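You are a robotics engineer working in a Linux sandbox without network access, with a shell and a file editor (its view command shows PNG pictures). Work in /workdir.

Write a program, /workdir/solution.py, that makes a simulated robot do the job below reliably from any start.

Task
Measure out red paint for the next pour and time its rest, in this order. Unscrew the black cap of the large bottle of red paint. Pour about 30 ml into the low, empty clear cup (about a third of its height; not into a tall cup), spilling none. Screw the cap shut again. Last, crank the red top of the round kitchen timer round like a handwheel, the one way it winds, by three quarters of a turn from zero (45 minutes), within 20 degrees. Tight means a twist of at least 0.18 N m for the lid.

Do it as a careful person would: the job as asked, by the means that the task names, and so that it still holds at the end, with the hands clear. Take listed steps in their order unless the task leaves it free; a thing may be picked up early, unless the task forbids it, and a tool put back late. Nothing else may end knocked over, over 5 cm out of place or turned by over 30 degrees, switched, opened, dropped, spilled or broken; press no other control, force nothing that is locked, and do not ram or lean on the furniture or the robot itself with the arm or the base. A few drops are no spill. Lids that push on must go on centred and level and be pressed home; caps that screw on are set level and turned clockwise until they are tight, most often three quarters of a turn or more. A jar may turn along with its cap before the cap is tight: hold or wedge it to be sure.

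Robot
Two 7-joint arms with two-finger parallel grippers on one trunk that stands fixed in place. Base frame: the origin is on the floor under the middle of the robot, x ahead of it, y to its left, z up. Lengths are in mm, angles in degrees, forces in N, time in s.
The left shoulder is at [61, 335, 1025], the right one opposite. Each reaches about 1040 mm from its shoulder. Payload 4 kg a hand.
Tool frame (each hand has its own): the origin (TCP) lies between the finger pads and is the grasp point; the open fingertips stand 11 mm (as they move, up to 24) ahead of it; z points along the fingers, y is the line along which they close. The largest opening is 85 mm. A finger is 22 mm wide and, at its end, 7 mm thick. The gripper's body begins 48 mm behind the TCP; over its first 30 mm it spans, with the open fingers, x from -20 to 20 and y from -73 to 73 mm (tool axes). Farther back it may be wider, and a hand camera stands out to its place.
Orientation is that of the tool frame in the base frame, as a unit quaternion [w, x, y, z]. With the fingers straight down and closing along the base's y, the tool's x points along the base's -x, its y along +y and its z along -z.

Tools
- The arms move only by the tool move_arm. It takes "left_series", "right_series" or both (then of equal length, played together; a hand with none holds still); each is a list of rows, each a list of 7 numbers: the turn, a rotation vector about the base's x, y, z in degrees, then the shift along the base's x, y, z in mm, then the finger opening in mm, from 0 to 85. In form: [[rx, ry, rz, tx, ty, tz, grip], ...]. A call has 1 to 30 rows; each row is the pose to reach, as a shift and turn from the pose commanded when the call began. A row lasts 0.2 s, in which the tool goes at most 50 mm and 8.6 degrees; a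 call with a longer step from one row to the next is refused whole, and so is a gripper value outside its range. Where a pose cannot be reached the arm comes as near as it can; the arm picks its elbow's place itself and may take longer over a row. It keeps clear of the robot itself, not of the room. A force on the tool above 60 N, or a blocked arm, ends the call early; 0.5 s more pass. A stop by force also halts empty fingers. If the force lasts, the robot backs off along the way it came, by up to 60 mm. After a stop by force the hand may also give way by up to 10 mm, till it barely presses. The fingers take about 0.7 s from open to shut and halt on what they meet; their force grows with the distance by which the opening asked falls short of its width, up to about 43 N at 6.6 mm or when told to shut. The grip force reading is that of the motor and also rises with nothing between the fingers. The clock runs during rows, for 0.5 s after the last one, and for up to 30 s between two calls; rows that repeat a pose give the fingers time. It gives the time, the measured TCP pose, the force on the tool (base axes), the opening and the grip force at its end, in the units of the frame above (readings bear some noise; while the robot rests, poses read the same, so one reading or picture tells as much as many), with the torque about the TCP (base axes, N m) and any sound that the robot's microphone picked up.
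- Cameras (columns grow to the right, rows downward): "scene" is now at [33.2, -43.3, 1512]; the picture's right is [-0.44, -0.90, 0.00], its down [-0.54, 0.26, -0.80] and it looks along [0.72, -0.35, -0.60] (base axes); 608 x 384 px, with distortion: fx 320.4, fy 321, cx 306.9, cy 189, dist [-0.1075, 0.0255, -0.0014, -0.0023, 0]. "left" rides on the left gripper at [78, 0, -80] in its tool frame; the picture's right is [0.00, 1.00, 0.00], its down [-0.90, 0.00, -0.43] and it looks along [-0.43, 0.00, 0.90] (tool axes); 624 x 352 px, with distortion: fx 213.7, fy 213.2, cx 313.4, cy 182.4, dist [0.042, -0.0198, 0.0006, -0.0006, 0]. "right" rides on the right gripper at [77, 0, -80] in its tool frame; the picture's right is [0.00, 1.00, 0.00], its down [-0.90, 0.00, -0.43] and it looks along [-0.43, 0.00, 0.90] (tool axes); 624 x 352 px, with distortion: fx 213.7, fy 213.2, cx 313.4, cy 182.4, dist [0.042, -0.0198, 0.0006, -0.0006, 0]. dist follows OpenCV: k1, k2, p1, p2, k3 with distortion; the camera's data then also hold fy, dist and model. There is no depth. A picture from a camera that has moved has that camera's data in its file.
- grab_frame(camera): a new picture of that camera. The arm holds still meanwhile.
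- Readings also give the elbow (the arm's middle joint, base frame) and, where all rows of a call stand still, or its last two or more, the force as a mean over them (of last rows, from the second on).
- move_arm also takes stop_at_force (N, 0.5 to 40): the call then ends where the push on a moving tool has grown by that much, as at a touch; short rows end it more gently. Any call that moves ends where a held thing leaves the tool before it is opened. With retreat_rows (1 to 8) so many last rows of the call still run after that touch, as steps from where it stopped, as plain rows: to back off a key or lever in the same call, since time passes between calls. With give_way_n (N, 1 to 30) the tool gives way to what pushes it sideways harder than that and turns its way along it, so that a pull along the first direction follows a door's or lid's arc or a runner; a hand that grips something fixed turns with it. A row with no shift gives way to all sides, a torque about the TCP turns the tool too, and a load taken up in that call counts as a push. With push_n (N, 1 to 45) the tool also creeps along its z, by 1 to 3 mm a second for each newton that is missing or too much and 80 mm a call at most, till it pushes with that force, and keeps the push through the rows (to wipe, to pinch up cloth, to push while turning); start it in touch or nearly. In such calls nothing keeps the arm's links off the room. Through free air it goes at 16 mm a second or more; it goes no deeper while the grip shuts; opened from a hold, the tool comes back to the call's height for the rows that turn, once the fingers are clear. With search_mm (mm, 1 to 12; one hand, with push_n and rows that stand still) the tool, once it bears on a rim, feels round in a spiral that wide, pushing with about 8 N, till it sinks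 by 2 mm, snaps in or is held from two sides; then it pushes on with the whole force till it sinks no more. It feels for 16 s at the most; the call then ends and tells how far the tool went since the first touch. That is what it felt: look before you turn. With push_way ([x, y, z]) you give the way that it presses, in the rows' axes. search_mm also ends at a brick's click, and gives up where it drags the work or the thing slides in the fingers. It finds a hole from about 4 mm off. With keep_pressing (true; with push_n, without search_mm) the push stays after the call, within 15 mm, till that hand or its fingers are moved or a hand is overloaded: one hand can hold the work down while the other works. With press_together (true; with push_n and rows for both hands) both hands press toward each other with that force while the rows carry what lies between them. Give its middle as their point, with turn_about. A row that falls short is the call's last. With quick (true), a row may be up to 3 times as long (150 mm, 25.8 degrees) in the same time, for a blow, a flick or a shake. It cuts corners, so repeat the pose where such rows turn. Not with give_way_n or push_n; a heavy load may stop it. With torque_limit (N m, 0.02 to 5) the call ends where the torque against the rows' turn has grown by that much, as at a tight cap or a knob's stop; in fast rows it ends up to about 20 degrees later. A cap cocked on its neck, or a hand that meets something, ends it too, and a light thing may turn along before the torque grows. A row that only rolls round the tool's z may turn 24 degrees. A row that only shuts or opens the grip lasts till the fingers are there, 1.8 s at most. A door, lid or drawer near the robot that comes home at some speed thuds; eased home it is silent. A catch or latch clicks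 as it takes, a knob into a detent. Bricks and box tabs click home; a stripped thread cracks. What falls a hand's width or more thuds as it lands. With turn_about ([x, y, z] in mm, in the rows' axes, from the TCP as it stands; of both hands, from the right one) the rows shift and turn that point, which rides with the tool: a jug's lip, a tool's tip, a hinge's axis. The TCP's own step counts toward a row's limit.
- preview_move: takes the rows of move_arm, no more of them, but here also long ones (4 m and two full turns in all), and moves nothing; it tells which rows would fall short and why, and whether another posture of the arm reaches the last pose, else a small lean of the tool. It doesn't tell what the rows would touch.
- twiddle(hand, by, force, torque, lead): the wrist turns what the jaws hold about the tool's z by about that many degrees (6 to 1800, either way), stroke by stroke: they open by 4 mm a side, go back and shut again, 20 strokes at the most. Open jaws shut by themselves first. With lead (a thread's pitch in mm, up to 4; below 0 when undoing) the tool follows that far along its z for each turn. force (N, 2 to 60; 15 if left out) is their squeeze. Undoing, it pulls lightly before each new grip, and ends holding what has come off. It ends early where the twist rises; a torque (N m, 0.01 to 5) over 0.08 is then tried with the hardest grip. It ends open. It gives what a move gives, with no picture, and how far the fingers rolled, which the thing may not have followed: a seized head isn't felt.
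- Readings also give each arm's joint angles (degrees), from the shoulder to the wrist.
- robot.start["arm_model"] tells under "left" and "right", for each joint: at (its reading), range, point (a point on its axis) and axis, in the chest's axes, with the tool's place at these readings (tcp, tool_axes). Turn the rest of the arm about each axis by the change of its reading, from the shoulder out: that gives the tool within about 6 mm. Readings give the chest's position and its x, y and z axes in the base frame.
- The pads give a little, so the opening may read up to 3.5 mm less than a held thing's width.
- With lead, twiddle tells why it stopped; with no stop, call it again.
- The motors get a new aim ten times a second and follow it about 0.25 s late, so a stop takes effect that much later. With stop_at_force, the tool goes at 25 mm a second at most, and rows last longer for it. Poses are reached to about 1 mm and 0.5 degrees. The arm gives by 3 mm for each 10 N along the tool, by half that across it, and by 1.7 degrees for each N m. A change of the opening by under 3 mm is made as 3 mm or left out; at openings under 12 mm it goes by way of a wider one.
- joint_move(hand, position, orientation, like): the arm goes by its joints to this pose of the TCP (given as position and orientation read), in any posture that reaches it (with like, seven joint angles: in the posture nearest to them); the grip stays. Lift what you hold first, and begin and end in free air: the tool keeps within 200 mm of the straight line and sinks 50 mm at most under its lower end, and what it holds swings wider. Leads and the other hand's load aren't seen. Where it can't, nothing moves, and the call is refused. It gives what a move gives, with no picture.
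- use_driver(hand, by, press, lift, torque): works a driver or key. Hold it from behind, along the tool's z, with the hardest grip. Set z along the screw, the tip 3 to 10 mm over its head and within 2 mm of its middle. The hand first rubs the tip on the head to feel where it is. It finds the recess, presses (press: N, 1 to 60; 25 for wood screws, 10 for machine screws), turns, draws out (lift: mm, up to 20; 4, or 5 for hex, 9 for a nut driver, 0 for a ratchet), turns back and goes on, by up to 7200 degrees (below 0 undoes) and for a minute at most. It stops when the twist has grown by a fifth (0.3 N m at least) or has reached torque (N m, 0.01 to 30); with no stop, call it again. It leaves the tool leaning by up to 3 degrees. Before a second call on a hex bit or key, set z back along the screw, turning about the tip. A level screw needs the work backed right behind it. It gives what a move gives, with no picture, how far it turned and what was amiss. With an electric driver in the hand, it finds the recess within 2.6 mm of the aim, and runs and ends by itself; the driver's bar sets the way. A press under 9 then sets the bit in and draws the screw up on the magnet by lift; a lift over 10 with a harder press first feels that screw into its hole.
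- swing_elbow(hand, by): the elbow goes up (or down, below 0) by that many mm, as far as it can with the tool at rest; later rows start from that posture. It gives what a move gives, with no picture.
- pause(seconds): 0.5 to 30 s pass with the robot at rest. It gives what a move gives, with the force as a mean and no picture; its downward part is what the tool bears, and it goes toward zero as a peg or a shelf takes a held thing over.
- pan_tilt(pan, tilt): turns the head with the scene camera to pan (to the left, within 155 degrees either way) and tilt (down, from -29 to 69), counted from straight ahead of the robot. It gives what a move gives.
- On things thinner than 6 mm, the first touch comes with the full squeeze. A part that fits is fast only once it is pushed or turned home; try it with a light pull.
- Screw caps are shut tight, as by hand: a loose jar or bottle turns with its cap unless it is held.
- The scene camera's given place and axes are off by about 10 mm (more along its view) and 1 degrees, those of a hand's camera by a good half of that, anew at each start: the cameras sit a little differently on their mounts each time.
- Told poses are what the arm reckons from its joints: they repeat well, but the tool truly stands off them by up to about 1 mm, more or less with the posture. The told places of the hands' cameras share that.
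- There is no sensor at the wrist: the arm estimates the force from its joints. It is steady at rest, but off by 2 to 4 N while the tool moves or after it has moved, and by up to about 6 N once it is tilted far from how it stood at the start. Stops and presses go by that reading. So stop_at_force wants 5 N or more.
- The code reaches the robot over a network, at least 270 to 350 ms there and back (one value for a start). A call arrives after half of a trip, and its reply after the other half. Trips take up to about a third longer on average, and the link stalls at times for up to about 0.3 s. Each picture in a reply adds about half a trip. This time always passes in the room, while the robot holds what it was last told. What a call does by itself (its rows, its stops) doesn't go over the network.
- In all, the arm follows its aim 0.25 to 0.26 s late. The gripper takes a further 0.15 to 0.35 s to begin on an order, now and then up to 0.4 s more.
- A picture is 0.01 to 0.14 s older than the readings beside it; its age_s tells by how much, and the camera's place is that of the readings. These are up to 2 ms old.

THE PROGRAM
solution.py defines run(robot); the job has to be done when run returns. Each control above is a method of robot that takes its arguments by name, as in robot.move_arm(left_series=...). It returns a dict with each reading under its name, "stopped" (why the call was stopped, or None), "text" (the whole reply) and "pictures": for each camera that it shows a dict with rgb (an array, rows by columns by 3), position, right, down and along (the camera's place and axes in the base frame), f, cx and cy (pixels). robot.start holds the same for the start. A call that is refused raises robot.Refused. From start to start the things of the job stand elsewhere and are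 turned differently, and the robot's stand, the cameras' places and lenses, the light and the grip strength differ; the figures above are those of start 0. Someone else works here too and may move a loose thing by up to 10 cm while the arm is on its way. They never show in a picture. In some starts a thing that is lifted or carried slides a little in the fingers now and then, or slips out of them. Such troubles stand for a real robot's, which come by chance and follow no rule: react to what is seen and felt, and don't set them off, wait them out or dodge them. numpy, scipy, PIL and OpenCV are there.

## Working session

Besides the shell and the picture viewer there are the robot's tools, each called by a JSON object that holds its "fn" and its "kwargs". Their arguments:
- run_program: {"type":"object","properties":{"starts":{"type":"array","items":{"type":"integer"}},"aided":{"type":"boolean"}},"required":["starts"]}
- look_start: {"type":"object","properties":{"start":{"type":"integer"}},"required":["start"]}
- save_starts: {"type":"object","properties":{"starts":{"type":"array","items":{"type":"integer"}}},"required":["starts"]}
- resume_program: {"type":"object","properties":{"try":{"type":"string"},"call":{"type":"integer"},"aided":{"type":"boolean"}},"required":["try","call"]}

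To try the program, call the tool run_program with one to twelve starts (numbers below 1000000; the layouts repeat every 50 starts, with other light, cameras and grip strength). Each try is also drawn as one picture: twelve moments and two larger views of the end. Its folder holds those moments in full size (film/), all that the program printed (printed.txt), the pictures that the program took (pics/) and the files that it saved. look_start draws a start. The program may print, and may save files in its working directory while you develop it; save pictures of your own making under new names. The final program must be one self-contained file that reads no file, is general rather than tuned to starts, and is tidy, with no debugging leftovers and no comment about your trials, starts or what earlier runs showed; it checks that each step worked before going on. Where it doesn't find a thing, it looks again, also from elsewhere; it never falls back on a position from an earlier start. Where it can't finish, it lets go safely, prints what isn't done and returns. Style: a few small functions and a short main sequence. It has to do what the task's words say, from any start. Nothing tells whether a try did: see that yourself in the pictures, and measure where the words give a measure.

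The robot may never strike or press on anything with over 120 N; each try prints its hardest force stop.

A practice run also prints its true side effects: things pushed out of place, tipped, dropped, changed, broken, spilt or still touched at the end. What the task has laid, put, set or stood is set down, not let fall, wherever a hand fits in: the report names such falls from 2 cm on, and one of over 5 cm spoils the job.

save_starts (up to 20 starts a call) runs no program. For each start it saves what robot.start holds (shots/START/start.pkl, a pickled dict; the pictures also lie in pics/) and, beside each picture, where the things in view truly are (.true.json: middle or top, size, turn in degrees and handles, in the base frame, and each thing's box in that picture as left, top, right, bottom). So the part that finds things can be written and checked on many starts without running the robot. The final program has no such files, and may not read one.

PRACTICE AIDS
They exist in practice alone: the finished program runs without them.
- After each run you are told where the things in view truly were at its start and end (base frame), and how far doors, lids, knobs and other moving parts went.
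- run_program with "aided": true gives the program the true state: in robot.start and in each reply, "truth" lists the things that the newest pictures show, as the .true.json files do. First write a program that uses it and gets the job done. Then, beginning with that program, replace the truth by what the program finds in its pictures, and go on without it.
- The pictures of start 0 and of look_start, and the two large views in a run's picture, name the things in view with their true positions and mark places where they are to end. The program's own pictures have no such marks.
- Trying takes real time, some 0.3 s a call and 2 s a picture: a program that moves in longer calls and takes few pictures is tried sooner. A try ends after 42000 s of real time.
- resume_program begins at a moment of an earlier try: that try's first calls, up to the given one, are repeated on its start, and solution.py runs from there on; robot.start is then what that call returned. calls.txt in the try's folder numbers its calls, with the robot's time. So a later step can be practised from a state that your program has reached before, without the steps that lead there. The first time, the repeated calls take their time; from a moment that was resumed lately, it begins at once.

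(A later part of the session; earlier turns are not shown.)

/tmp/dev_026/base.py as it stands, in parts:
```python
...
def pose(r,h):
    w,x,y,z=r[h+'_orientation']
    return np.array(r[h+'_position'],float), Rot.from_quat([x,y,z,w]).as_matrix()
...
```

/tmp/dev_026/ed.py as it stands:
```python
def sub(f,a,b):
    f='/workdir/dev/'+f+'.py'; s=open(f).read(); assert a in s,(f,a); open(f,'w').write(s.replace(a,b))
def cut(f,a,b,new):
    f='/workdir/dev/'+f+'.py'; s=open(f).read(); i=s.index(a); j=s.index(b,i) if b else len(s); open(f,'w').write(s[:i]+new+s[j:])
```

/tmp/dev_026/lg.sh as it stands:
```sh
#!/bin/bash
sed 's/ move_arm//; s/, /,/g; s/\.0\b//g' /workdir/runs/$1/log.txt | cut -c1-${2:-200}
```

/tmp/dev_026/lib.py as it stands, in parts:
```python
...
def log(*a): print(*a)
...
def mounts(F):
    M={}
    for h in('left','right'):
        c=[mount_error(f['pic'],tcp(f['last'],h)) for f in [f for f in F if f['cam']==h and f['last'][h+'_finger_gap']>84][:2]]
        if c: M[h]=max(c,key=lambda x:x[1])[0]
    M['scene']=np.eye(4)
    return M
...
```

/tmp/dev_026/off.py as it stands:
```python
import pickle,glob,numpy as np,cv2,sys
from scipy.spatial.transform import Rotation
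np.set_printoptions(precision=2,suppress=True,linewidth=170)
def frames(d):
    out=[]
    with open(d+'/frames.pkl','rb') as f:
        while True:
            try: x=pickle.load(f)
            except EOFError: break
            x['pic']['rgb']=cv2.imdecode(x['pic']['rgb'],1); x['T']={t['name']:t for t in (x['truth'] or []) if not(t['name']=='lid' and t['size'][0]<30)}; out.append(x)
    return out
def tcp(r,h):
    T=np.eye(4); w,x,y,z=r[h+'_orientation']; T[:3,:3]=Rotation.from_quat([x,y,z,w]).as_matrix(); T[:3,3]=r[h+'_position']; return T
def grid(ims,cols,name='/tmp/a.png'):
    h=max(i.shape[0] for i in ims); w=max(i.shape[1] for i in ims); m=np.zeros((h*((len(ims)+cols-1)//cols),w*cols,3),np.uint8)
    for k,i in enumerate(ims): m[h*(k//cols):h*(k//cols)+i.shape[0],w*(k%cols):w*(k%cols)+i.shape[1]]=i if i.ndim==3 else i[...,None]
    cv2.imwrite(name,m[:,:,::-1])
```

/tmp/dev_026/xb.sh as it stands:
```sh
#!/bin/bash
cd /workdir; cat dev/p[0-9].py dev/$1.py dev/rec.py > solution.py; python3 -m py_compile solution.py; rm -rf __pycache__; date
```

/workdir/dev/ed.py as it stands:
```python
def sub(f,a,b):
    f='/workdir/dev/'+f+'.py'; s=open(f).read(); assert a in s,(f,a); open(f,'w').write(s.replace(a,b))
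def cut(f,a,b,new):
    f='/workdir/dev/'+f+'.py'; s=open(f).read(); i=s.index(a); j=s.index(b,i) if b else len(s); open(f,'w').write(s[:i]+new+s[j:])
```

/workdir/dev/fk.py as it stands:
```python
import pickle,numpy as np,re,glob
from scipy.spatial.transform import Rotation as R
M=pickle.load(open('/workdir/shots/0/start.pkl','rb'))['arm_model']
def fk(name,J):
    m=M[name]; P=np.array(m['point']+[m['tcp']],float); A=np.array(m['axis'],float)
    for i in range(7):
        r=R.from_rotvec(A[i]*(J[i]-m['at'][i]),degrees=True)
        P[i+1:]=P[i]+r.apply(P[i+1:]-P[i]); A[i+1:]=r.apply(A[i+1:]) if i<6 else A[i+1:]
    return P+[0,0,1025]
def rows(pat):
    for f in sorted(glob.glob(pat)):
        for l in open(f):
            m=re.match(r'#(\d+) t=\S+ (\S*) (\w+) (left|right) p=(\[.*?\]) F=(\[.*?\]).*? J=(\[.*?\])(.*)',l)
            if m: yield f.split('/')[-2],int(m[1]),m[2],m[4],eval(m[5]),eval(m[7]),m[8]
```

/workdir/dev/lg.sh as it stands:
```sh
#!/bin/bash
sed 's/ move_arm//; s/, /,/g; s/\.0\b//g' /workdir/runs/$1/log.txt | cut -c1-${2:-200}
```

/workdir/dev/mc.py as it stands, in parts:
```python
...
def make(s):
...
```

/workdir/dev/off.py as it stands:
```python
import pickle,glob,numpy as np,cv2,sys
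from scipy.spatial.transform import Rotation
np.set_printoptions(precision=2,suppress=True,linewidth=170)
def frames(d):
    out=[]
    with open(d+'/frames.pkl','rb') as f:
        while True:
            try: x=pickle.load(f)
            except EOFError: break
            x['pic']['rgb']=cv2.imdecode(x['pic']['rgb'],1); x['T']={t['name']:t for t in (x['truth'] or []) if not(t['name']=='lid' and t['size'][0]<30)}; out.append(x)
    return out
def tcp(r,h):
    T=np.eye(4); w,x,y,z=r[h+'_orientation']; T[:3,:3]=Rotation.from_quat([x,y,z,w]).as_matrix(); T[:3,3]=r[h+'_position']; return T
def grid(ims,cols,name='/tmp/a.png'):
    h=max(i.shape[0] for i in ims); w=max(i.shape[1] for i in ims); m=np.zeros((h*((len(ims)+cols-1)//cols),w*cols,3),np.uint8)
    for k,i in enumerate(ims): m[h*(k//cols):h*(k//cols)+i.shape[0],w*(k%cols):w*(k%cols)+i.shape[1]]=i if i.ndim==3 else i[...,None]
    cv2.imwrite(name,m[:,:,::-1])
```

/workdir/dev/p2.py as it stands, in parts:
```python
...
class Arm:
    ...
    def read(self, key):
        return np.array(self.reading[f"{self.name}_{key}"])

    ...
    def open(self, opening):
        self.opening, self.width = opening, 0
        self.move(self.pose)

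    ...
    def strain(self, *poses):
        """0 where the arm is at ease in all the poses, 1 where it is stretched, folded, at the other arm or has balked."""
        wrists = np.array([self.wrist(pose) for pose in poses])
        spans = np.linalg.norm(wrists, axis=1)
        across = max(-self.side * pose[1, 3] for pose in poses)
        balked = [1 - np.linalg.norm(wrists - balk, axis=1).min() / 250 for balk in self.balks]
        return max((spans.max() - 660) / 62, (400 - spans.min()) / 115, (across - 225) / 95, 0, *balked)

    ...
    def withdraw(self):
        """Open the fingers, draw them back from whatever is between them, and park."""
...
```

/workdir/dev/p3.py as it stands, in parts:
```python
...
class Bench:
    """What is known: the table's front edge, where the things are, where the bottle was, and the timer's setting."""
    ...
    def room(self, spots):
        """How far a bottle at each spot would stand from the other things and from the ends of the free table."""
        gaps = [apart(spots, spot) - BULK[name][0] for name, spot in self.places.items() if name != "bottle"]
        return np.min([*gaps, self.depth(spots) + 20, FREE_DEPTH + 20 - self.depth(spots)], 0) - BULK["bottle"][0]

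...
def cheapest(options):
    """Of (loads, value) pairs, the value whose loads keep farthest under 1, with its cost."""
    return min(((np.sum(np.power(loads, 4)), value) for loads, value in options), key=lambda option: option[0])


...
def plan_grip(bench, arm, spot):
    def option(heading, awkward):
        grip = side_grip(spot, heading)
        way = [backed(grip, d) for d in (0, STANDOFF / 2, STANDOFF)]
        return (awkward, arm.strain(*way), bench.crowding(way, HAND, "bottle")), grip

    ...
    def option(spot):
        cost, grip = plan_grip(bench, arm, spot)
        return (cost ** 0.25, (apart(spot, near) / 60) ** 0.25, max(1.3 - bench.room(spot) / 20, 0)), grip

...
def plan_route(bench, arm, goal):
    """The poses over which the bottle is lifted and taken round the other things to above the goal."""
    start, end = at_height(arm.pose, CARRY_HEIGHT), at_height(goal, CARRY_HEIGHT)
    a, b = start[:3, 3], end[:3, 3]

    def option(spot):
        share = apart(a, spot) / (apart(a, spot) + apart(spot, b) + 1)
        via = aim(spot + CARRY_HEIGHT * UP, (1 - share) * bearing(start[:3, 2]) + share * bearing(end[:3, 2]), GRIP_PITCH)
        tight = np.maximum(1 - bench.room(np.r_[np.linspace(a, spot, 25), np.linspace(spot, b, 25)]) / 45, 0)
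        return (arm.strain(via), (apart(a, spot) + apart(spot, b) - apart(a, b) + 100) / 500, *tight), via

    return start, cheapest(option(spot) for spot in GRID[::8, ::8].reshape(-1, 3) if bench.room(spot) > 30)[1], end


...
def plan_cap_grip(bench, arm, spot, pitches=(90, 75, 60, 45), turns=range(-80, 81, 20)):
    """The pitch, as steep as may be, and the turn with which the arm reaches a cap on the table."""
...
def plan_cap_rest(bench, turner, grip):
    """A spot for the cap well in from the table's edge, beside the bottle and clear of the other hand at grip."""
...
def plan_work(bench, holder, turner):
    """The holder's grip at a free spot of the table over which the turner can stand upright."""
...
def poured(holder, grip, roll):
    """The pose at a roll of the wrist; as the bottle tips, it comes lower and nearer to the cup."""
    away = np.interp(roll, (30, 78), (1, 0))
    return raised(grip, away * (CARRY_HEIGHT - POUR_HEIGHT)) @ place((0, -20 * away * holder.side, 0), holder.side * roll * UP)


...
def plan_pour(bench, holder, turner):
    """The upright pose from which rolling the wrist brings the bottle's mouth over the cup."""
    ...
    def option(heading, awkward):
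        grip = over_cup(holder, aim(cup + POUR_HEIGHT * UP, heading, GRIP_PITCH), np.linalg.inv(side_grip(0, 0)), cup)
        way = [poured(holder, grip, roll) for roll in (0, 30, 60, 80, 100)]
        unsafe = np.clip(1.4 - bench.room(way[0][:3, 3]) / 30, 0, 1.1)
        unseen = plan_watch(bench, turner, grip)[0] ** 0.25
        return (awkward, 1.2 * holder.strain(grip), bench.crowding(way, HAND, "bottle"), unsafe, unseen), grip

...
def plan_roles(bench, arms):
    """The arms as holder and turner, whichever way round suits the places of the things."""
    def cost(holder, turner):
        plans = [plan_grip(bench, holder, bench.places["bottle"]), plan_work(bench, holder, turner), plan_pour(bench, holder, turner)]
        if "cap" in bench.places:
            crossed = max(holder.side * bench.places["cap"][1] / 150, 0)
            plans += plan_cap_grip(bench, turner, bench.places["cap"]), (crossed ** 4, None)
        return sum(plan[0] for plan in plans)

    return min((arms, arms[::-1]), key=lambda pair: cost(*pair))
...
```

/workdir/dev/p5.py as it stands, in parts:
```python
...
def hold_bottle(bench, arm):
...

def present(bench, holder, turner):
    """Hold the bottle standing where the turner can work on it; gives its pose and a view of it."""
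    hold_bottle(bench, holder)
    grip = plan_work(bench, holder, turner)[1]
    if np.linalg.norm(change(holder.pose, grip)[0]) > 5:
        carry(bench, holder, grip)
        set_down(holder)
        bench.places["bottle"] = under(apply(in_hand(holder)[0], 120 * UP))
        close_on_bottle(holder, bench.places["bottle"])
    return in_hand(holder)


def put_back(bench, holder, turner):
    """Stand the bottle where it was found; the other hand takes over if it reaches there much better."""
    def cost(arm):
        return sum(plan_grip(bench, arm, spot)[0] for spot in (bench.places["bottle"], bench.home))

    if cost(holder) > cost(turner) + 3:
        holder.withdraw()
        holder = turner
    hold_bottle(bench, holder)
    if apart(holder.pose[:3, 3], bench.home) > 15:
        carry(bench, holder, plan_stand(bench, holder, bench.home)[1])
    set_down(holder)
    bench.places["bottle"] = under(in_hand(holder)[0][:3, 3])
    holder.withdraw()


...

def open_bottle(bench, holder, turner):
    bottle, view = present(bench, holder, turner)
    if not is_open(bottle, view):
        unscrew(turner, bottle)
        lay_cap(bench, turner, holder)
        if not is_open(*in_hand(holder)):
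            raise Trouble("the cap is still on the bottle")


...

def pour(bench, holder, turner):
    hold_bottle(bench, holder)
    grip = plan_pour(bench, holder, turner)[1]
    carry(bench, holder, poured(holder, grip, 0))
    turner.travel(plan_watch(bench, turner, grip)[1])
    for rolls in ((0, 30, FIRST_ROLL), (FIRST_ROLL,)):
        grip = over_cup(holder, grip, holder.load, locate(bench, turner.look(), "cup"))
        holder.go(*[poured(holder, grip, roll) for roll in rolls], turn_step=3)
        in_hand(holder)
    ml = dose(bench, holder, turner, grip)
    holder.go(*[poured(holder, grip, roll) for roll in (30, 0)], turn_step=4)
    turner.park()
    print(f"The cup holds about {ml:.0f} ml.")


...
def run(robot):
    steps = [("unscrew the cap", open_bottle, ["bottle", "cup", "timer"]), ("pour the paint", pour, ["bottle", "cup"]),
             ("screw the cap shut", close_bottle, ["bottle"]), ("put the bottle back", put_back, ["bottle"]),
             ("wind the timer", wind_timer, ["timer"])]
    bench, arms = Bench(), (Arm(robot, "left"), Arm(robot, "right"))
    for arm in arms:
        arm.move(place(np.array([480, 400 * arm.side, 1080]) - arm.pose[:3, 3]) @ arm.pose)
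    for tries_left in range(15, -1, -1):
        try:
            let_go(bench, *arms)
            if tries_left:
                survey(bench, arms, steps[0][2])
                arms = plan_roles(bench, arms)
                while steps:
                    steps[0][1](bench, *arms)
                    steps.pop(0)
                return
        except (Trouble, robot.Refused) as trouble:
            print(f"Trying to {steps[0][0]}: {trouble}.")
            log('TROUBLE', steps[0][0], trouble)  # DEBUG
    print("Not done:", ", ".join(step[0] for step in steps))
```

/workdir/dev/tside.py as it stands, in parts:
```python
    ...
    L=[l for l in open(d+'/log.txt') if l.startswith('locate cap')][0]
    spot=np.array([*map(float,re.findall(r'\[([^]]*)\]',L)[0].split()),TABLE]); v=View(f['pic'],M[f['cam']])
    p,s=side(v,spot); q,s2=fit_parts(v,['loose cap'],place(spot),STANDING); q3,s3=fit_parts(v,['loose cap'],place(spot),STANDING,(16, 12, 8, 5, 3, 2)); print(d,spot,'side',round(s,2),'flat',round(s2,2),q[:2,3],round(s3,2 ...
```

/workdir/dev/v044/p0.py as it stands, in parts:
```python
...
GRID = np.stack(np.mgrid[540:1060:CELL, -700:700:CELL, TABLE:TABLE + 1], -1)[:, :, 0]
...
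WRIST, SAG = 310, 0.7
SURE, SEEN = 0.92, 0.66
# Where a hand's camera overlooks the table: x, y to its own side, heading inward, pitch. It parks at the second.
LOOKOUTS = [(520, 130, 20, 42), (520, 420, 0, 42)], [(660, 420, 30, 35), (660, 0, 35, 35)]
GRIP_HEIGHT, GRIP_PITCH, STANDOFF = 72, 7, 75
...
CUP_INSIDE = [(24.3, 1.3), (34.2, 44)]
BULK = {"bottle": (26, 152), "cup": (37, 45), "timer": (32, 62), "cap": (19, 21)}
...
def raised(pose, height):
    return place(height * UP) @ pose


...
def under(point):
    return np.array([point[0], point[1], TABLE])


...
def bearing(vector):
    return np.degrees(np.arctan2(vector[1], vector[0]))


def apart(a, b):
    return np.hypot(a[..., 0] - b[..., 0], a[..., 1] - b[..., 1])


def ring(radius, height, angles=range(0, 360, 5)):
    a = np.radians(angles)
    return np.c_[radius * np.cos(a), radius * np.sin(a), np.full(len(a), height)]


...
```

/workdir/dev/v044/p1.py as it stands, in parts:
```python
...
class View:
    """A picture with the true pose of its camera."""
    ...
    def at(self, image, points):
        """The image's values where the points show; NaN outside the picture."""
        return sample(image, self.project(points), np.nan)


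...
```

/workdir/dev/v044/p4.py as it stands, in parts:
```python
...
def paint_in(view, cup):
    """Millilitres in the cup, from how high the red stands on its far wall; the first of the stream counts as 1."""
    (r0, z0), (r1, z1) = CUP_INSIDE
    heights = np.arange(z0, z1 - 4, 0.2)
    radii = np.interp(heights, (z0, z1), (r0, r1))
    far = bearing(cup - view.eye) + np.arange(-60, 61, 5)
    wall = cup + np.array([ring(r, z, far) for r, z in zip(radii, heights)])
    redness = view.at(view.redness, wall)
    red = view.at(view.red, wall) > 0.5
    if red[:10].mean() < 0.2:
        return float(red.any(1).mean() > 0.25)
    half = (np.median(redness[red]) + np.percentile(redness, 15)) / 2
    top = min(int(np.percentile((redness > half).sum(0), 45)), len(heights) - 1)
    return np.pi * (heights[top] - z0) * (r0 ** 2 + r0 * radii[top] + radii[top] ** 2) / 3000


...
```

```bash
cd /workdir; for d in runs/053*; do echo "$(basename $d) $(grep ^wound $d/log.txt | cut -d' ' -f2 | tr '\n' ' ')"; done; echo; for d in runs/053* runs/044*; do echo "$(basename $d) $(grep -E '^(roll|poured)' $d/log.txt | grep -v 'ml 0.0' | sed -E 's/roll ([0-9.]+) ml /\1:/; s/poured ([0-9]+\..).*/=\1/' | awk -F: '{if(NF==2){if($1!=r)printf "[%s] ",$1; r=$1; printf "%.0f ",$2} else printf "%s ",$0}')"; done; echo; dev/lg.sh 053_start80 200 | grep -B1 "clean p" | cut -c1-190
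```

```text
053_start114 0.0 45.1 90.1 137.1 181.3 226.5 271.5 
053_start31 0.0 43.0 94.3 138.6 182.2 228.3 276.2 
053_start33 0.9 44.7 91.2 138.2 186.2 231.1 274.4 
053_start34 0.1 42.1 80.6 121.9 163.4 208.5 249.9 267.2 269.8 
053_start35 0.0 43.4 88.9 136.1 180.3 223.1 266.7 275.6 
053_start37 0.0 43.5 87.0 133.0 179.6 223.6 264.3 279.0 
053_start80 3.5 46.7 91.6 138.3 184.2 227.9 273.7 
053_start86 0.0 44.5 88.2 133.9 182.9 228.1 269.2 
053_start87 0.0 44.3 88.2 133.7 180.5 225.6 269.9 
053_start88 0.0 32.5 80.4 128.7 175.9 216.8 260.4 277.8 

053_start114 [86] 1 13 17 17 18 19 21 22 22 [86.5] 25 27 =29.5 
053_start31 [88] 1 11 17 20 22 24 26 27 =23.0 
053_start33 [88] 6 14 19 21 24 24 27 =30.5 
053_start34 [84] 9 10 11 13 14 14 [84.5] 14 [85.0] 16 18 19 20 21 21 [85.5] 23 24 24 [86.0] 26 =26.2 
053_start35 [86] 0 [86.5] 16 17 18 18 [87.0] 22 24 23 [87.5] 27 =32.4 
053_start37 [85] 6 14 16 16 17 17 [85.5] 19 19 21 21 22 22 22 [86.0] 24 24 [86.5] 27 =28.1 
053_start80 [85] 9 11 11 13 14 16 16 [85.5] 18 18 20 21 21 [86.0] 23 24 24 [86.5] 26 26 =27.7 
053_start86 [85] 11 10 [85.5] 15 15 [86.0] 17 17 18 19 20 19 [86.5] 22 23 24 25 25 [87.0] 25 [87.5] 28 =31.5 
053_start87 [87] 16 20 22 22 24 27 =30.5 
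053_start88 [84] 3 8 10 11 12 13 13 [84.5] 14 14 [85.0] 16 17 17 [85.5] 20 20 20 [86.0] 22 22 [86.5] 24 25 27 =27.7 
044_start100 [88] 11 18 20 22 24 25 28 =32.9 
044_start101 [85] 10 12 14 14 [85.5] 15 15 [86.0] 19 21 21 21 [86.5] 24 24 26 =30.0 
044_start102 [85] 1 9 12 14 14 16 16 16 [85.5] 19 19 [86.0] 22 22 [86.5] 24 25 26 =26.7 
044_start103 [86] 5 12 14 16 16 17 18 19 21 21 21 [86.5] 24 26 27 =26.7 
044_start104 [83] 2 1 [83.5] 12 13 12 [84.0] 13 13 [84.5] 15 16 16 16 [85.0] 19 18 [85.5] 21 22 22 [86.0] 24 24 [86.5] 27 =27.7 
044_start105 [84] 7 10 10 [84.5] 13 13 13 [85.0] 16 17 18 18 [85.5] 21 21 [86.0] 24 24 24 25 26 26 [86.5] 28 =30.0 
044_start107 [85] 13 14 15 15 16 16 [85.5] 19 19 [86.0] 21 22 22 [86.5] 24 26 27 =30.0 
044_start109 [85] 10 11 13 14 14 [85.5] 16 16 [86.0] 19 18 [86.5] 22 21 [87.0] 24 25 27 =26.2 
044_start110 [87] 1 13 16 18 19 21 22 23 24 24 26 26 =30.0 
044_start111 [85] 10 12 14 14 15 15 [85.5] 16 17 17 17 [86.0] 20 20 21 21 23 22 [86.5] 24 26 =26.2 
044_start112 [89] 11 17 21 24 27 =31.0 
044_start113 [85] 10 13 14 16 16 17 17 [85.5] 18 19 19 [86.0] 21 22 23 24 24 24 [86.5] 27 =29.1 

#1 t=2.1  left p=[480,400.6,1079.8] F=[-1,-0.4,-0.8] T=[0,-0.18,0.08] gap=85.3 J=[-41,21,-46,81,15,84,175] 
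#1   truth large p [730,195,854] y-172 t0 ; clean p [805,-162,802] y130 t0 ; dial [702,-90,828] y t 0; lid [730,195,921] y-172 t0 ; kitchen [702,-90,797] y-46 t0 
--
#30 t=82.3 open_bottle>present>carry left p=[708.6,-260.2,899.7] F=[-1.4,2.1,-2.7] T=[-0.3,0.09,-0.15] gap=50.5 J=[42,66,0,78,1,-47,-1] 
#30   truth large p [709,-260,901] y137 t0 ; clean p [795,-168,802] y137 t0 ; lid [708,-260,968] y137 t0 
```

```bash
cd /workdir; cat dev/lib.py | head -40; cat > /tmp/v.py <<'E'
import sys; sys.path.insert(0,'dev')
from lib import *
F=[f for f in frames('runs/053_start31') if 'dose' in f['who']]
ims=[]
for f in F[-4:]:
    t=[t for t in f['truth'] if t['name']=='clean paint cup'][0]; print(f['n'],t)
    im=f['pic']['rgb']; ims.append(cv2.resize(im[110:250,240:390],None,fx=4,fy=4,interpolation=cv2.INTER_CUBIC))
cv2.imwrite('/tmp/p31.png',np.vstack([np.hstack(ims[:2]),np.hstack(ims[2:])])[...,::-1])
E
python3 /tmp/v.py
```

```text
import sys; sys.path.insert(0,'/workdir/dev')
from off import *
def log(*a): print(*a)
exec(''.join(open(f).read() for f in sorted(glob.glob('/workdir/dev/p[0-9].py'))))
def mounts(F):
    M={}
    for h in('left','right'):
        c=[mount_error(f['pic'],tcp(f['last'],h)) for f in [f for f in F if f['cam']==h and f['last'][h+'_finger_gap']>84][:2]]
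        if c: M[h]=max(c,key=lambda x:x[1])[0]
    M['scene']=np.eye(4)
    return M
def draw(view,clouds,k=3,col=(0,255,0),im=None):
    if im is None: im=cv2.resize(view.picture['rgb'],None,fx=k,fy=k,interpolation=cv2.INTER_CUBIC)
    for c in clouds:
        for p in view.project(c): cv2.circle(im,tuple(int(x) for x in((p+.5)*k*8-4)),8,col,-1,cv2.LINE_AA,3)
    return im
105 {'name': 'clean paint cup', 'centre': [630.0, 188.0, 802.0], 'size': [71.0, 69.0, 44.0], 'yaw': 66.0, 'tilt': 0, 'foot_top_z': [780.0, 824.0]}
106 {'name': 'clean paint cup', 'centre': [630.0, 188.0, 802.0], 'size': [71.0, 69.0, 44.0], 'yaw': 66.0, 'tilt': 0, 'foot_top_z': [780.0, 824.0]}
107 {'name': 'clean paint cup', 'centre': [630.0, 188.0, 802.0], 'size': [71.0, 69.0, 44.0], 'yaw': 66.0, 'tilt': 0, 'foot_top_z': [780.0, 824.0]}
110 {'name': 'clean paint cup', 'centre': [630.0, 188.0, 802.0], 'size': [71.0, 69.0, 44.0], 'yaw': 66.0, 'tilt': 0, 'foot_top_z': [780.0, 824.0]}
```

View /tmp/p31.png

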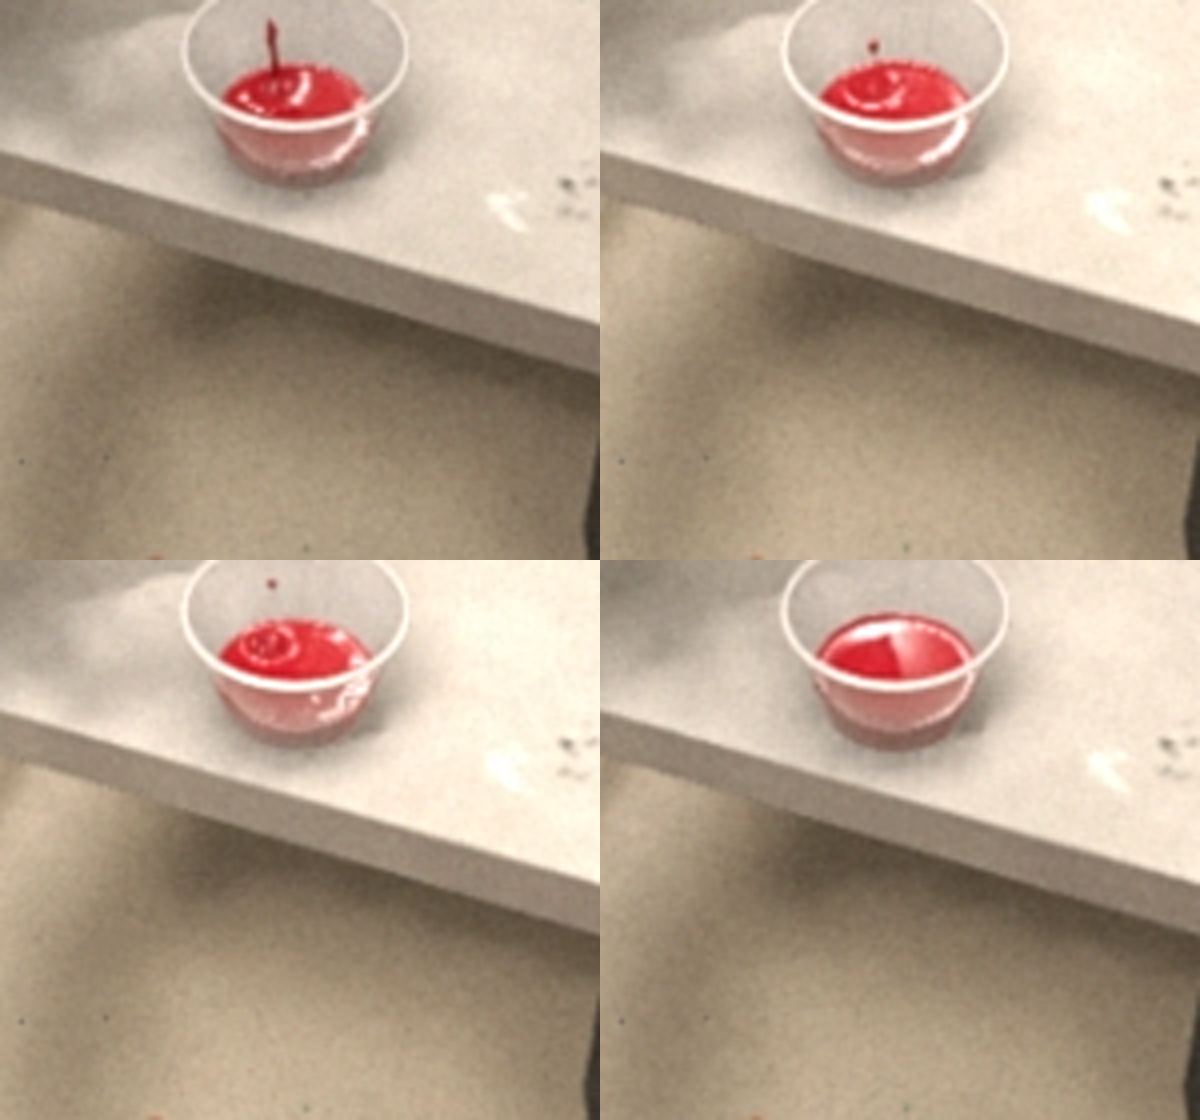

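```bash
cd /workdir; cat > dev/tlevel.py <<'E'
import sys; sys.path.insert(0,'dev')
from lib import *
import re,os
if not os.path.exists('/tmp/lev.pkl'):
    O=[]
    for d in sorted(glob.glob('runs/039*')+glob.glob('runs/040*')+glob.glob('runs/044*')+glob.glob('runs/053*')):
        A=frames(d); F=[f for f in A if 'dose' in f['who']]
        if not F: continue
        M=mounts(A[:8]); l=[x for x in open(d+'/log.txt').read().split('poured')[0].split('\n') if x.startswith('locate cup')][-1]
        cup=np.r_[[float(x) for x in re.findall(r'\[([^]]*)\]',l)[1].split()],780]
        O.append((d[5:].replace('start',''),cup,M[F[0]['cam']],[f['pic'] for f in F[-4:]]))
    pickle.dump(O,open('/tmp/lev.pkl','wb'))
O=pickle.load(open('/tmp/lev.pkl','rb'))
def new(view,cup,k=0.35):
    (r0, z0), (r1, z1) = CUP_INSIDE
    heights = np.arange(z0, z1 - 4, 0.2)
    radii = np.interp(heights, (z0, z1), (r0, r1))
    far = bearing(cup - view.eye) + np.arange(-60, 61, 5)
    wall = cup + np.array([ring(r, z, far) for r, z in zip(radii, heights)])
    redness = view.at(view.redness, wall)
    red = view.at(view.red, wall) > 0.5
    half = (np.median(redness[red]) + np.percentile(redness, 15)) / 2
    rows=np.arange(len(heights))[:,None]
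    fall=gaussian_filter1d(redness,3,0,1)*(abs(rows-np.percentile((redness>half).sum(0),45)-10)<25)
    top=int(np.median(fall.argmin(0)))
    return np.pi * (heights[top] - z0) * (r0 ** 2 + r0 * radii[top] + radii[top] ** 2) / 3000
R=[]
for i,(n,cup,m,P) in enumerate(O):
    V=[View(p,m) for p in P]; a=[paint_in(v,cup) for v in V]; b=[new(v,cup) for v in V]; R.append(a+b)
    print(f"{n:8s} {a[2]:.0f}>{a[3]:.0f} | {b[2]:.0f}>{b[3]:.0f}",end='   ' if i%4<3 else '\n')
R=np.array(R); print(); print(R.mean(0).round(1),R.std(0).round(1),(R[:,3]-R[:,2]).std(),(R[:,7]-R[:,6]).std())
E
python3 dev/tlevel.py
```

```text
039_106  27>26 | 26>27   039_50   27>32 | 27>32   039_53   27>27 | 26>27   039_55   26>32 | 26>32
039_58   27>32 | 27>32   039_60   26>29 | 26>29   039_61   27>31 | 27>31   039_62   27>27 | 26>26
039_63   27>31 | 27>31   039_64   27>28 | 27>28   039_65   28>29 | 28>28   039_66   27>31 | 27>32
040_108  26>27 | 26>27   040_67   26>30 | 26>31   040_69   26>32 | 26>32   040_71   27>32 | 27>32
040_72   27>29 | 26>30   040_73   27>29 | 27>29   040_74   26>30 | 25>30   040_75   26>30 | 26>30
040_76   26>32 | 26>32   040_77   26>26 | 25>26   040_78   27>29 | 27>29   040_79   29>31 | 28>31
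044_100  28>33 | 28>33   044_101  26>30 | 26>31   044_102  26>27 | 25>26   044_103  27>27 | 26>26
044_104  27>28 | 26>28   044_105  28>30 | 28>30   044_107  27>30 | 26>30   044_109  27>26 | 26>26
044_110  27>30 | 26>30   044_111  25>25 | 24>24   044_112  27>31 | 27>31   044_113  27>29 | 26>29
053_114  27>30 | 27>30   053_31   27>23 | 27>33   053_33   27>31 | 26>31   053_34   26>26 | 25>26
053_35   27>32 | 27>33   053_37   27>28 | 27>28   053_80   26>28 | 25>27   053_86   28>32 | 28>33
053_87   27>31 | 27>30   053_88   27>28 | 26>27   
[23.6 24.7 26.9 29.2 23.1 24.5 26.5 29.5] [1.3 0.9 0.6 2.3 1.3 1.1 0.8 2.3] 2.146533586268869 2.0649846548815396
```

```bash
cd /workdir/dev && python3 - <<'E'
from ed import *
sub('p4','''    top = min(int(np.percentile((redness > half).sum(0), 45)), len(heights) - 1)
''','''    likely = abs(np.arange(len(heights)) - np.percentile((redness > half).sum(0), 45) - 10) < 25
    top = int(np.median((gaussian_filter1d(redness, 3, 0, 1) * likely[:, None]).argmin(0)))
''')
sub('p3','''    """The poses over which the bottle is lifted and taken round the other things to above the goal."""''',
'''    """The poses over which the bottle is taken round the other things to above the goal, or over them if it must."""''')
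sub('p3','''        tight = np.maximum(1 - bench.room(np.r_[np.linspace(a, spot, 25), np.linspace(spot, b, 25)]) / 45, 0)
        return (arm.strain(via), (apart(a, spot) + apart(spot, b) - apart(a, b) + 100) / 500, *tight), via

    return start, cheapest(option(spot) for spot in GRID[::8, ::8].reshape(-1, 3) if bench.room(spot) > 30)[1], end
''','''        room = bench.room(np.r_[np.linspace(a, spot, 25), np.linspace(spot, b, 25)])
        route = [raised(pose, 0 if room.min() > 12 else 30) for pose in (start, via, end)]
        return (arm.strain(via), (apart(a, spot) + apart(spot, b) - apart(a, b) + 100) / 500, *np.maximum(1 - room / 45, 0)), route

    return cheapest(option(spot) for spot in GRID[::8, ::8].reshape(-1, 3) if bench.room(spot) > 30)[1]
''')
E
cat > routes.py <<'E'
import sys; sys.path.insert(0,'dev')
from mc import *
def f(s):
    e,P=make(s); b=Bench(); b.edge=e; b.places=dict(P); H,K=plan_roles(b,A); o=[]
    def r(n,s0,g):
        H.pose=s0; R=plan_route(b,H,g); p=[x[:3,3] for x in R]; pts=np.r_[np.linspace(p[0],p[1],100),np.linspace(p[1],p[2],100)]
        gaps={k:round((apart(pts,v)-BULK[k][0]-26).min()) for k,v in b.places.items() if k!='bottle'}; k=min(gaps,key=gaps.get)
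        if gaps[k]<18 or p[1][2]>905: o.append(f"{n} {k} {gaps[k]} {'HIGH' if p[1][2]>905 else ''}")
    g=plan_grip(b,H,P['bottle'])[1]; w=plan_work(b,H,K)[1]
    if apart(g[:3,3],w[:3,3])>5: r('r1',g,w)
    b.places['bottle']=under(w[:3,3]); b.places['cap']=plan_cap_rest(b,K,w)[1]
    r('r2',w,poured(H,plan_pour(b,H,K)[1],0))
    return f"{s}({s%40}) {H.name[0]} w{w[:2,3].round()} "+'; '.join(o) if o else None
if __name__=='__main__':
    for l in Pool(2).imap(f,range(int(sys.argv[1]))):
        if l: print(l,flush=True)
E
cd ..; python3 dev/routes.py 80
```

```text
14(14) l w[ 699. -260.] r2 timer 8 HIGH
18(18) r w[675. 293.] r2 timer -6 HIGH
23(23) l w[ 715. -260.] r2 cap 14 
28(28) l w[ 695. -240.] r2 cap 13 
30(30) l w[ 706. -260.] r1 cup 15 
31(31) l w[ 700. -240.] r2 timer 17 
54(14) l w[ 709. -240.] r2 timer 10 HIGH
55(15) l w[ 708. -260.] r2 cap 13 
58(18) r w[735. 266.] r2 timer -5 HIGH
73(33) l w[ 691. -300.] r2 timer 16 
```

```bash
cd /workdir; dev/lg.sh 053_start80 220 | sed -n '/^survey/,/^#33/p' | grep -vE "^#1[0-9] |^#2[0-4] "
```

```text
survey {'bottle': ([735,202.5],1.0099999904632568),'timer': ([702.5,-90],1.4199999570846558),'cup': ([807.5,-162.5],1.1799999475479126)}
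locate bottle [732.5 195. ] 0.6 [731.3 195.2] 0.95
locate bottle [735. 195.] 0.8 [730.9 194.8] 0.97
#25 t=69.1 open_bottle>present>hold_bottle>close_on_bottle>take left p=[730.7,194.9,852.6] F=[-1.4,1.7,-0.5] T=[-0.28,0.24,-0.05] gap=50.5 J=[35,65,12,110,-38,-72,-6] 
#26 t=72 open_bottle>present>carry left p=[731.1,194.9,900.1] F=[-1.1,1.5,-1.3] T=[-0.14,0.36,-0.14] gap=50.5 J=[35,59,13,112,-38,-69,-3] 
#26   truth large p [731,195,901] y-172 t0 ; lid [731,195,968] y-172 t0 
in_hand cap 1 0.92 mid [730.7 194.7 901.6] cap [730.7 194.5 968.6] lean [-0.  -0.1] slid [-0.5  0.2 -0.3]
#28 t=78.2 open_bottle>present>carry left p=[919.5,-219.3,893.9] F=[0.4,3.3,-2.3] T=[-0.35,0.22,-0.28] gap=50.5 J=[38,88,14,23,-40,-14,24] 
#28   truth large p [919,-219,895] y153 t0 ; lid [920,-219,962] y153 t0 
#29   truth large p [919,-219,891] y153 t1 ; lid [919,-220,958] y153 t1 
in_hand cap 1 0.94 mid [ 917.9 -219.7  892.3] cap [ 918.4 -220.4  959.3] lean [ 0.4 -0.6] slid [-3.8  1.  -0.8]
#30 t=82.3 open_bottle>present>carry left p=[708.6,-260.2,899.7] F=[-1.4,2.1,-2.7] T=[-0.3,0.09,-0.15] gap=50.5 J=[42,66,0,78,1,-47,-1] 
#30   truth large p [709,-260,901] y137 t0 ; clean p [795,-168,802] y137 t0 ; lid [708,-260,968] y137 t0 
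#31   truth lid [708,-259,968] y137 t0 
in_hand cap 1 0.96 mid [ 708.2 -259.8  901.8] cap [ 707.9 -259.8  968.8] lean [-0.2  0. ] slid [ 0.  -0.  -0.6]
#32 t=86.4 open_bottle>present>set_down left p=[708.4,-260.5,852.9] F=[-1,3.7,0.7] T=[-0.29,0.15,-0.18] gap=50.5 J=[42,72,0,75,1,-50,-1] 
#32   truth large p [708,-260,854] y137 t0 ; lid [708,-260,921] y137 t0 
#33 t=88.3 open_bottle>present>set_down>open left p=[708.4,-260.6,852.7] F=[-1,3.4,-0.2] T=[-0.3,0.08,-0.07] gap=70.7 J=[42,72,0,75,1,-50,-1] 
```

```bash
cd /workdir/dev && python3 - <<'E'
from fk import *
D=[]
for run,n,who,name,p,J,ex in rows('/workdir/runs/0[345]*/log.txt'):
    s=1 if name=='left' else -1
    d=np.hypot(p[0]-61,p[1]-335*s)
    if who.endswith('carry'): D.append((d,p[2]-900,J[3],run))
    elif d>965 and not who.startswith('pour>dose'): print(round(d),who,run,p,J[1],J[3])
D.sort()
for lo in range(860,1040,20):
    z=[x[1] for x in D if lo<=x[0]<lo+20]
    if z: print(lo,len(z),round(min(z),1),round(np.mean(z),1))
E
```

```text
966 open_bottle>present>hold_bottle>close_on_bottle 040_start75 [878.0, 180.3, 852.5] 81 49
966 open_bottle>present>hold_bottle>close_on_bottle>take 040_start75 [878.1, 180.3, 852.4] 81 49
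967 let_go>stand_bottle>set_down 040_start75 [878.9, 181.0, 877.0] 78 50
966 let_go>stand_bottle>set_down>open 040_start75 [878.5, 180.1, 874.8] 78 51
966 let_go>withdraw>open 040_start75 [878.5, 180.2, 874.9] 78 51
967 open_bottle>present>hold_bottle>close_on_bottle 040_start75 [877.4, 182.4, 852.0] 81 49
966 open_bottle>present>hold_bottle>close_on_bottle>take 040_start75 [877.5, 182.1, 852.4] 81 49
966 open_bottle>present>hold_bottle>close_on_bottle 041_start75 [878.2, 180.1, 852.3] 81 49
966 open_bottle>present>hold_bottle>close_on_bottle>take 041_start75 [878.2, 180.0, 851.9] 81 49
967 put_back>set_down 041_start75 [878.6, 181.3, 851.7] 81 49
967 put_back>set_down>open 041_start75 [878.5, 181.2, 851.6] 81 49
967 put_back>withdraw>open 041_start75 [878.5, 181.3, 851.8] 81 49
990 open_bottle>present>hold_bottle>close_on_bottle 046_start33 [831.1, 287.1, 853.2] 84 39
990 open_bottle>present>hold_bottle>close_on_bottle>take 046_start33 [831.1, 287.1, 853.1] 84 39
990 put_back>set_down 046_start33 [830.6, 287.7, 856.6] 84 40
990 put_back>set_down>open 046_start33 [830.6, 287.7, 856.5] 84 40
990 put_back>withdraw>open 046_start33 [830.6, 287.7, 856.5] 84 40
1006 pour 046_start37 [954.9, -126.6, 884.8] 89 25
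1007 pour 046_start37 [955.5, -127.0, 884.2] 90 25
1003 pour 046_start37 [958.5, -112.8, 901.1] 87 30
1005  047_start37 [952.2, -130.3, 856.8] 91 20
1005  047_start37 [952.3, -130.1, 856.0] 91 20
1004  047_start37 [951.1, -130.3, 852.6] 91 21
1006  047_start37 [953.0, -130.1, 858.4] 91 20
1004  047_start37 [951.0, -130.1, 852.5] 91 21
1005  047_start37 [951.7, -130.6, 853.4] 92 20
1005  047_start37 [951.8, -129.8, 853.0] 92 20
1004  047_start37 [951.1, -129.9, 846.7] 92 21
1003  047_start37 [950.1, -129.9, 846.3] 92 20
988 put_back>set_down 053_start33 [829.1, 286.3, 852.8] 84 40
988 put_back>set_down>open 053_start33 [829.1, 286.3, 852.5] 84 40
988 put_back>withdraw>open 053_start33 [829.2, 286.4, 852.9] 84 40
860 157 -1.3 0.2
880 109 -1.5 0.2
900 45 -1.1 0.1
920 11 -0.8 0.1
940 17 -0.8 -0.2
960 17 -0.9 -0.3
980 8 -1.2 -0.1
1000 5 -2.7 -0.3
1020 1 -6.1 -6.1
```

```bash
cd /workdir/dev && python3 - <<'E'
from ed import *
sub('p2','''        across = max(-self.side * pose[1, 3] for pose in poses)
''','''        across = max(-self.side * pose[1, 3] for pose in poses)
        reach = max(apart(pose[:3, 3], self.shoulder) for pose in poses)
''')
sub('p2','''(400 - spans.min()) / 115, (across - 225) / 95, 0, *balked)''','''(reach - 955) / 35, (400 - spans.min()) / 115, (across - 225) / 95, 0, *balked)''')
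sub('p3','1.2 * holder.strain(grip)','holder.strain(*way)')
E
python3 - <<'E'
s=open('routes.py').read()
s=s.replace("        if gaps[k]<18","        rr=max(apart(q,H.shoulder) for q in p)\n        if rr>975: o.append(f'{n} reach {[round(apart(q,H.shoulder)) for q in p]}')\n        if gaps[k]<15")
open('routes.py','w').write(s)
E
cd ..; time python3 dev/routes.py 200
```

```text
14(14) l w[ 699. -260.] r2 timer 8 HIGH
18(18) r w[675. 293.] r2 timer -6 HIGH
23(23) l w[ 715. -260.] r2 cap 14 
28(28) l w[ 695. -240.] r2 cap 13 
30(30) l w[ 706. -260.] r1 cup -1 HIGH; r2 reach [877, 1001, 942]
31(31) l w[ 700. -240.] r2 timer 14 
49(9) r w[712. 260.] r1 reach [976, 890, 882]
54(14) l w[ 709. -240.] r2 timer 10 HIGH
55(15) l w[ 708. -260.] r2 cap 13 
58(18) r w[735. 266.] r2 timer -5 HIGH
65(25) l w[ 721. -260.] r2 timer 21 HIGH
68(28) l w[ 716. -260.] r2 reach [885, 982, 779]
87(7) l w[ 716. -260.] r2 reach [885, 984, 794]
94(14) l w[ 725. -260.] r2 timer 8 HIGH
95(15) l w[ 719. -260.] r2 cap 8 HIGH
98(18) r w[730. 240.] r2 timer -14 HIGH
101(21) l w[ 691. -240.] r2 cap -1 HIGH
105(25) r w[728. 260.] r1 reach [1016, 957, 894]
106(26) l w[ 686. -160.] r2 cap 10 HIGH
107(27) l w[ 699. -260.] r2 cup 7 HIGH
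108(28) l w[ 702. -260.] r2 reach [875, 984, 785]; r2 cap 14 
111(31) l w[ 697. -240.] r2 timer 13 
122(2) l w[ 682. -200.] r1 cup 13 
138(18) r w[713. 260.] r2 timer -12 HIGH
146(26) l w[ 687. -160.] r2 cap 10 HIGH
148(28) l w[ 708. -260.] r2 reach [879, 984, 763]
165(5) l w[ 701. -200.] r2 cap 14 
169(9) l w[ 719. -260.] r2 cap 14 
174(14) l w[ 699. -260.] r2 timer 0 HIGH
178(18) r w[674. 189.] r2 timer -4 HIGH
185(25) l w[ 712. -260.] r2 timer 13 HIGH
199(39) l w[ 711. -260.] r2 cap 5 HIGH
real	1m53.907s
user	3m44.632s
sys	0m0.104s
```

```bash
cd /workdir/dev && python3 - <<'E'
from ed import *
sub('p3','return (arm.strain(via), (apart(a, spot) + apart(spot, b) - apart(a, b) + 100) / 500, *np.maximum(1 - room / 45, 0)), route',
'''detour = apart(a, spot) + apart(spot, b) - apart(a, b)
        return (2 * arm.strain(via), (detour + 100) / 500, *np.maximum(1 - room / 45, 0)), route''')
sub('p3','''        plans = [plan_grip(bench, holder, bench.places["bottle"]), plan_work(bench, holder, turner), plan_pour(bench, holder, turner)]
        if "cap" in bench.places:
            crossed = max(holder.side * bench.places["cap"][1] / 150, 0)
            plans += plan_cap_grip(bench, turner, bench.places["cap"]), (crossed ** 4, None)
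        return sum(plan[0] for plan in plans)
''','''        total = min(plan_grip(bench, holder, bench.places["bottle"])[0], RELAY_COST)
        total += plan_work(bench, holder, turner)[0] + plan_pour(bench, holder, turner)[0]
        if "cap" in bench.places:
            crossed = max(holder.side * bench.places["cap"][1] / 150, 0)
            total += plan_cap_grip(bench, turner, bench.places["cap"])[0] + crossed ** 4
        return total
''')
sub('p0','SURE, SEEN = 0.92, 0.66\n','SURE, SEEN = 0.92, 0.66\nRELAY_COST = 3\n')
sub('p5','cost(holder) > cost(turner) + 3:','cost(holder) > cost(turner) + RELAY_COST:')
sub('p5','''def put_back(''','''def relay(bench, holder, turner):
    """Have the turner bring the bottle nearer if the holder can hardly take it where it stands."""
    near, far = (plan_grip(bench, arm, bench.places["bottle"])[0] for arm in (turner, holder))
    if far > near + RELAY_COST:
        present(bench, turner, holder)
        turner.withdraw()


def put_back(''')
sub('p5','''                arms = plan_roles(bench, arms)
''','''                arms = plan_roles(bench, arms)
''')
sub('p5','''def open_bottle(bench, holder, turner):
''','''def open_bottle(bench, holder, turner):
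    relay(bench, holder, turner)
''')
E
grep -n "hold_bottle(" p5.py
```

```text
9:def hold_bottle(bench, arm):
36:    hold_bottle(bench, holder)
62:    hold_bottle(bench, holder)
219:    hold_bottle(bench, holder)
```

```bash
cd /workdir/dev && python3 - <<'E'
from ed import *
cut('p5','def relay(','def put_back(','')
sub('p5','    relay(bench, holder, turner)\n','')
sub('p5','''def present(bench, holder, turner):
    """Hold the bottle standing where the turner can work on it; gives its pose and a view of it."""
    hold_bottle(bench, holder)
''','''def fetch_bottle(bench, holder, turner):
    """Get the bottle into the holder's hand; if that can hardly take it, the other hand first brings it nearer."""
    own, other = (plan_grip(bench, arm, bench.places["bottle"])[0] for arm in (holder, turner))
    if not holder.width and own > other + RELAY_COST:
        present(bench, turner, holder)
        turner.withdraw()
    hold_bottle(bench, holder)


def present(bench, holder, turner):
    """Hold the bottle standing where the turner can work on it; gives its pose and a view of it."""
    fetch_bottle(bench, holder, turner)
''')
sub('p5','''def pour(bench, holder, turner):
    hold_bottle(bench, holder)
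''','''def pour(bench, holder, turner):
    fetch_bottle(bench, holder, turner)
''')
E
sed -n '30,72p' p5.py; cat > x8.py <<'E'
_pg = plan_grip
def plan_grip(bench, arm, spot):
    c, g = _pg(bench, arm, spot)
    return c + (5 if apart(spot, arm.shoulder) > 950 else 0), g
E
cd ..; python3 dev/routes.py 120 | grep -E "reach|^30"; dev/xb.sh x8
```

```text
    arm.move(raised(arm.pose, -drop - 1.5), step=4, stop_at_force=12)
    arm.open(70)


def fetch_bottle(bench, holder, turner):
    """Get the bottle into the holder's hand; if that can hardly take it, the other hand first brings it nearer."""
    own, other = (plan_grip(bench, arm, bench.places["bottle"])[0] for arm in (holder, turner))
    if not holder.width and own > other + RELAY_COST:
        present(bench, turner, holder)
        turner.withdraw()
    hold_bottle(bench, holder)


def present(bench, holder, turner):
    """Hold the bottle standing where the turner can work on it; gives its pose and a view of it."""
    fetch_bottle(bench, holder, turner)
    grip = plan_work(bench, holder, turner)[1]
    if np.linalg.norm(change(holder.pose, grip)[0]) > 5:
        carry(bench, holder, grip)
        set_down(holder)
        bench.places["bottle"] = under(apply(in_hand(holder)[0], 120 * UP))
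        close_on_bottle(holder, bench.places["bottle"])
    return in_hand(holder)


def put_back(bench, holder, turner):
    """Stand the bottle where it was found; the other hand takes over if it reaches there much better."""
    def cost(arm):
        return sum(plan_grip(bench, arm, spot)[0] for spot in (bench.places["bottle"], bench.home))

    if cost(holder) > cost(turner) + RELAY_COST:
        holder.withdraw()
        holder = turner
    hold_bottle(bench, holder)
    if apart(holder.pose[:3, 3], bench.home) > 15:
        carry(bench, holder, plan_stand(bench, holder, bench.home)[1])
    set_down(holder)
    bench.places["bottle"] = under(in_hand(holder)[0][:3, 3])
    holder.withdraw()


# ---------------------------------------------------------------- the cap

30(30) l w[ 706. -260.] r1 cup -1 HIGH; r2 cup -2 HIGH
49(9) r w[712. 260.] r1 reach [976, 893, 882]
105(25) r w[728. 260.] r1 reach [1016, 957, 894]
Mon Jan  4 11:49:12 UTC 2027
```

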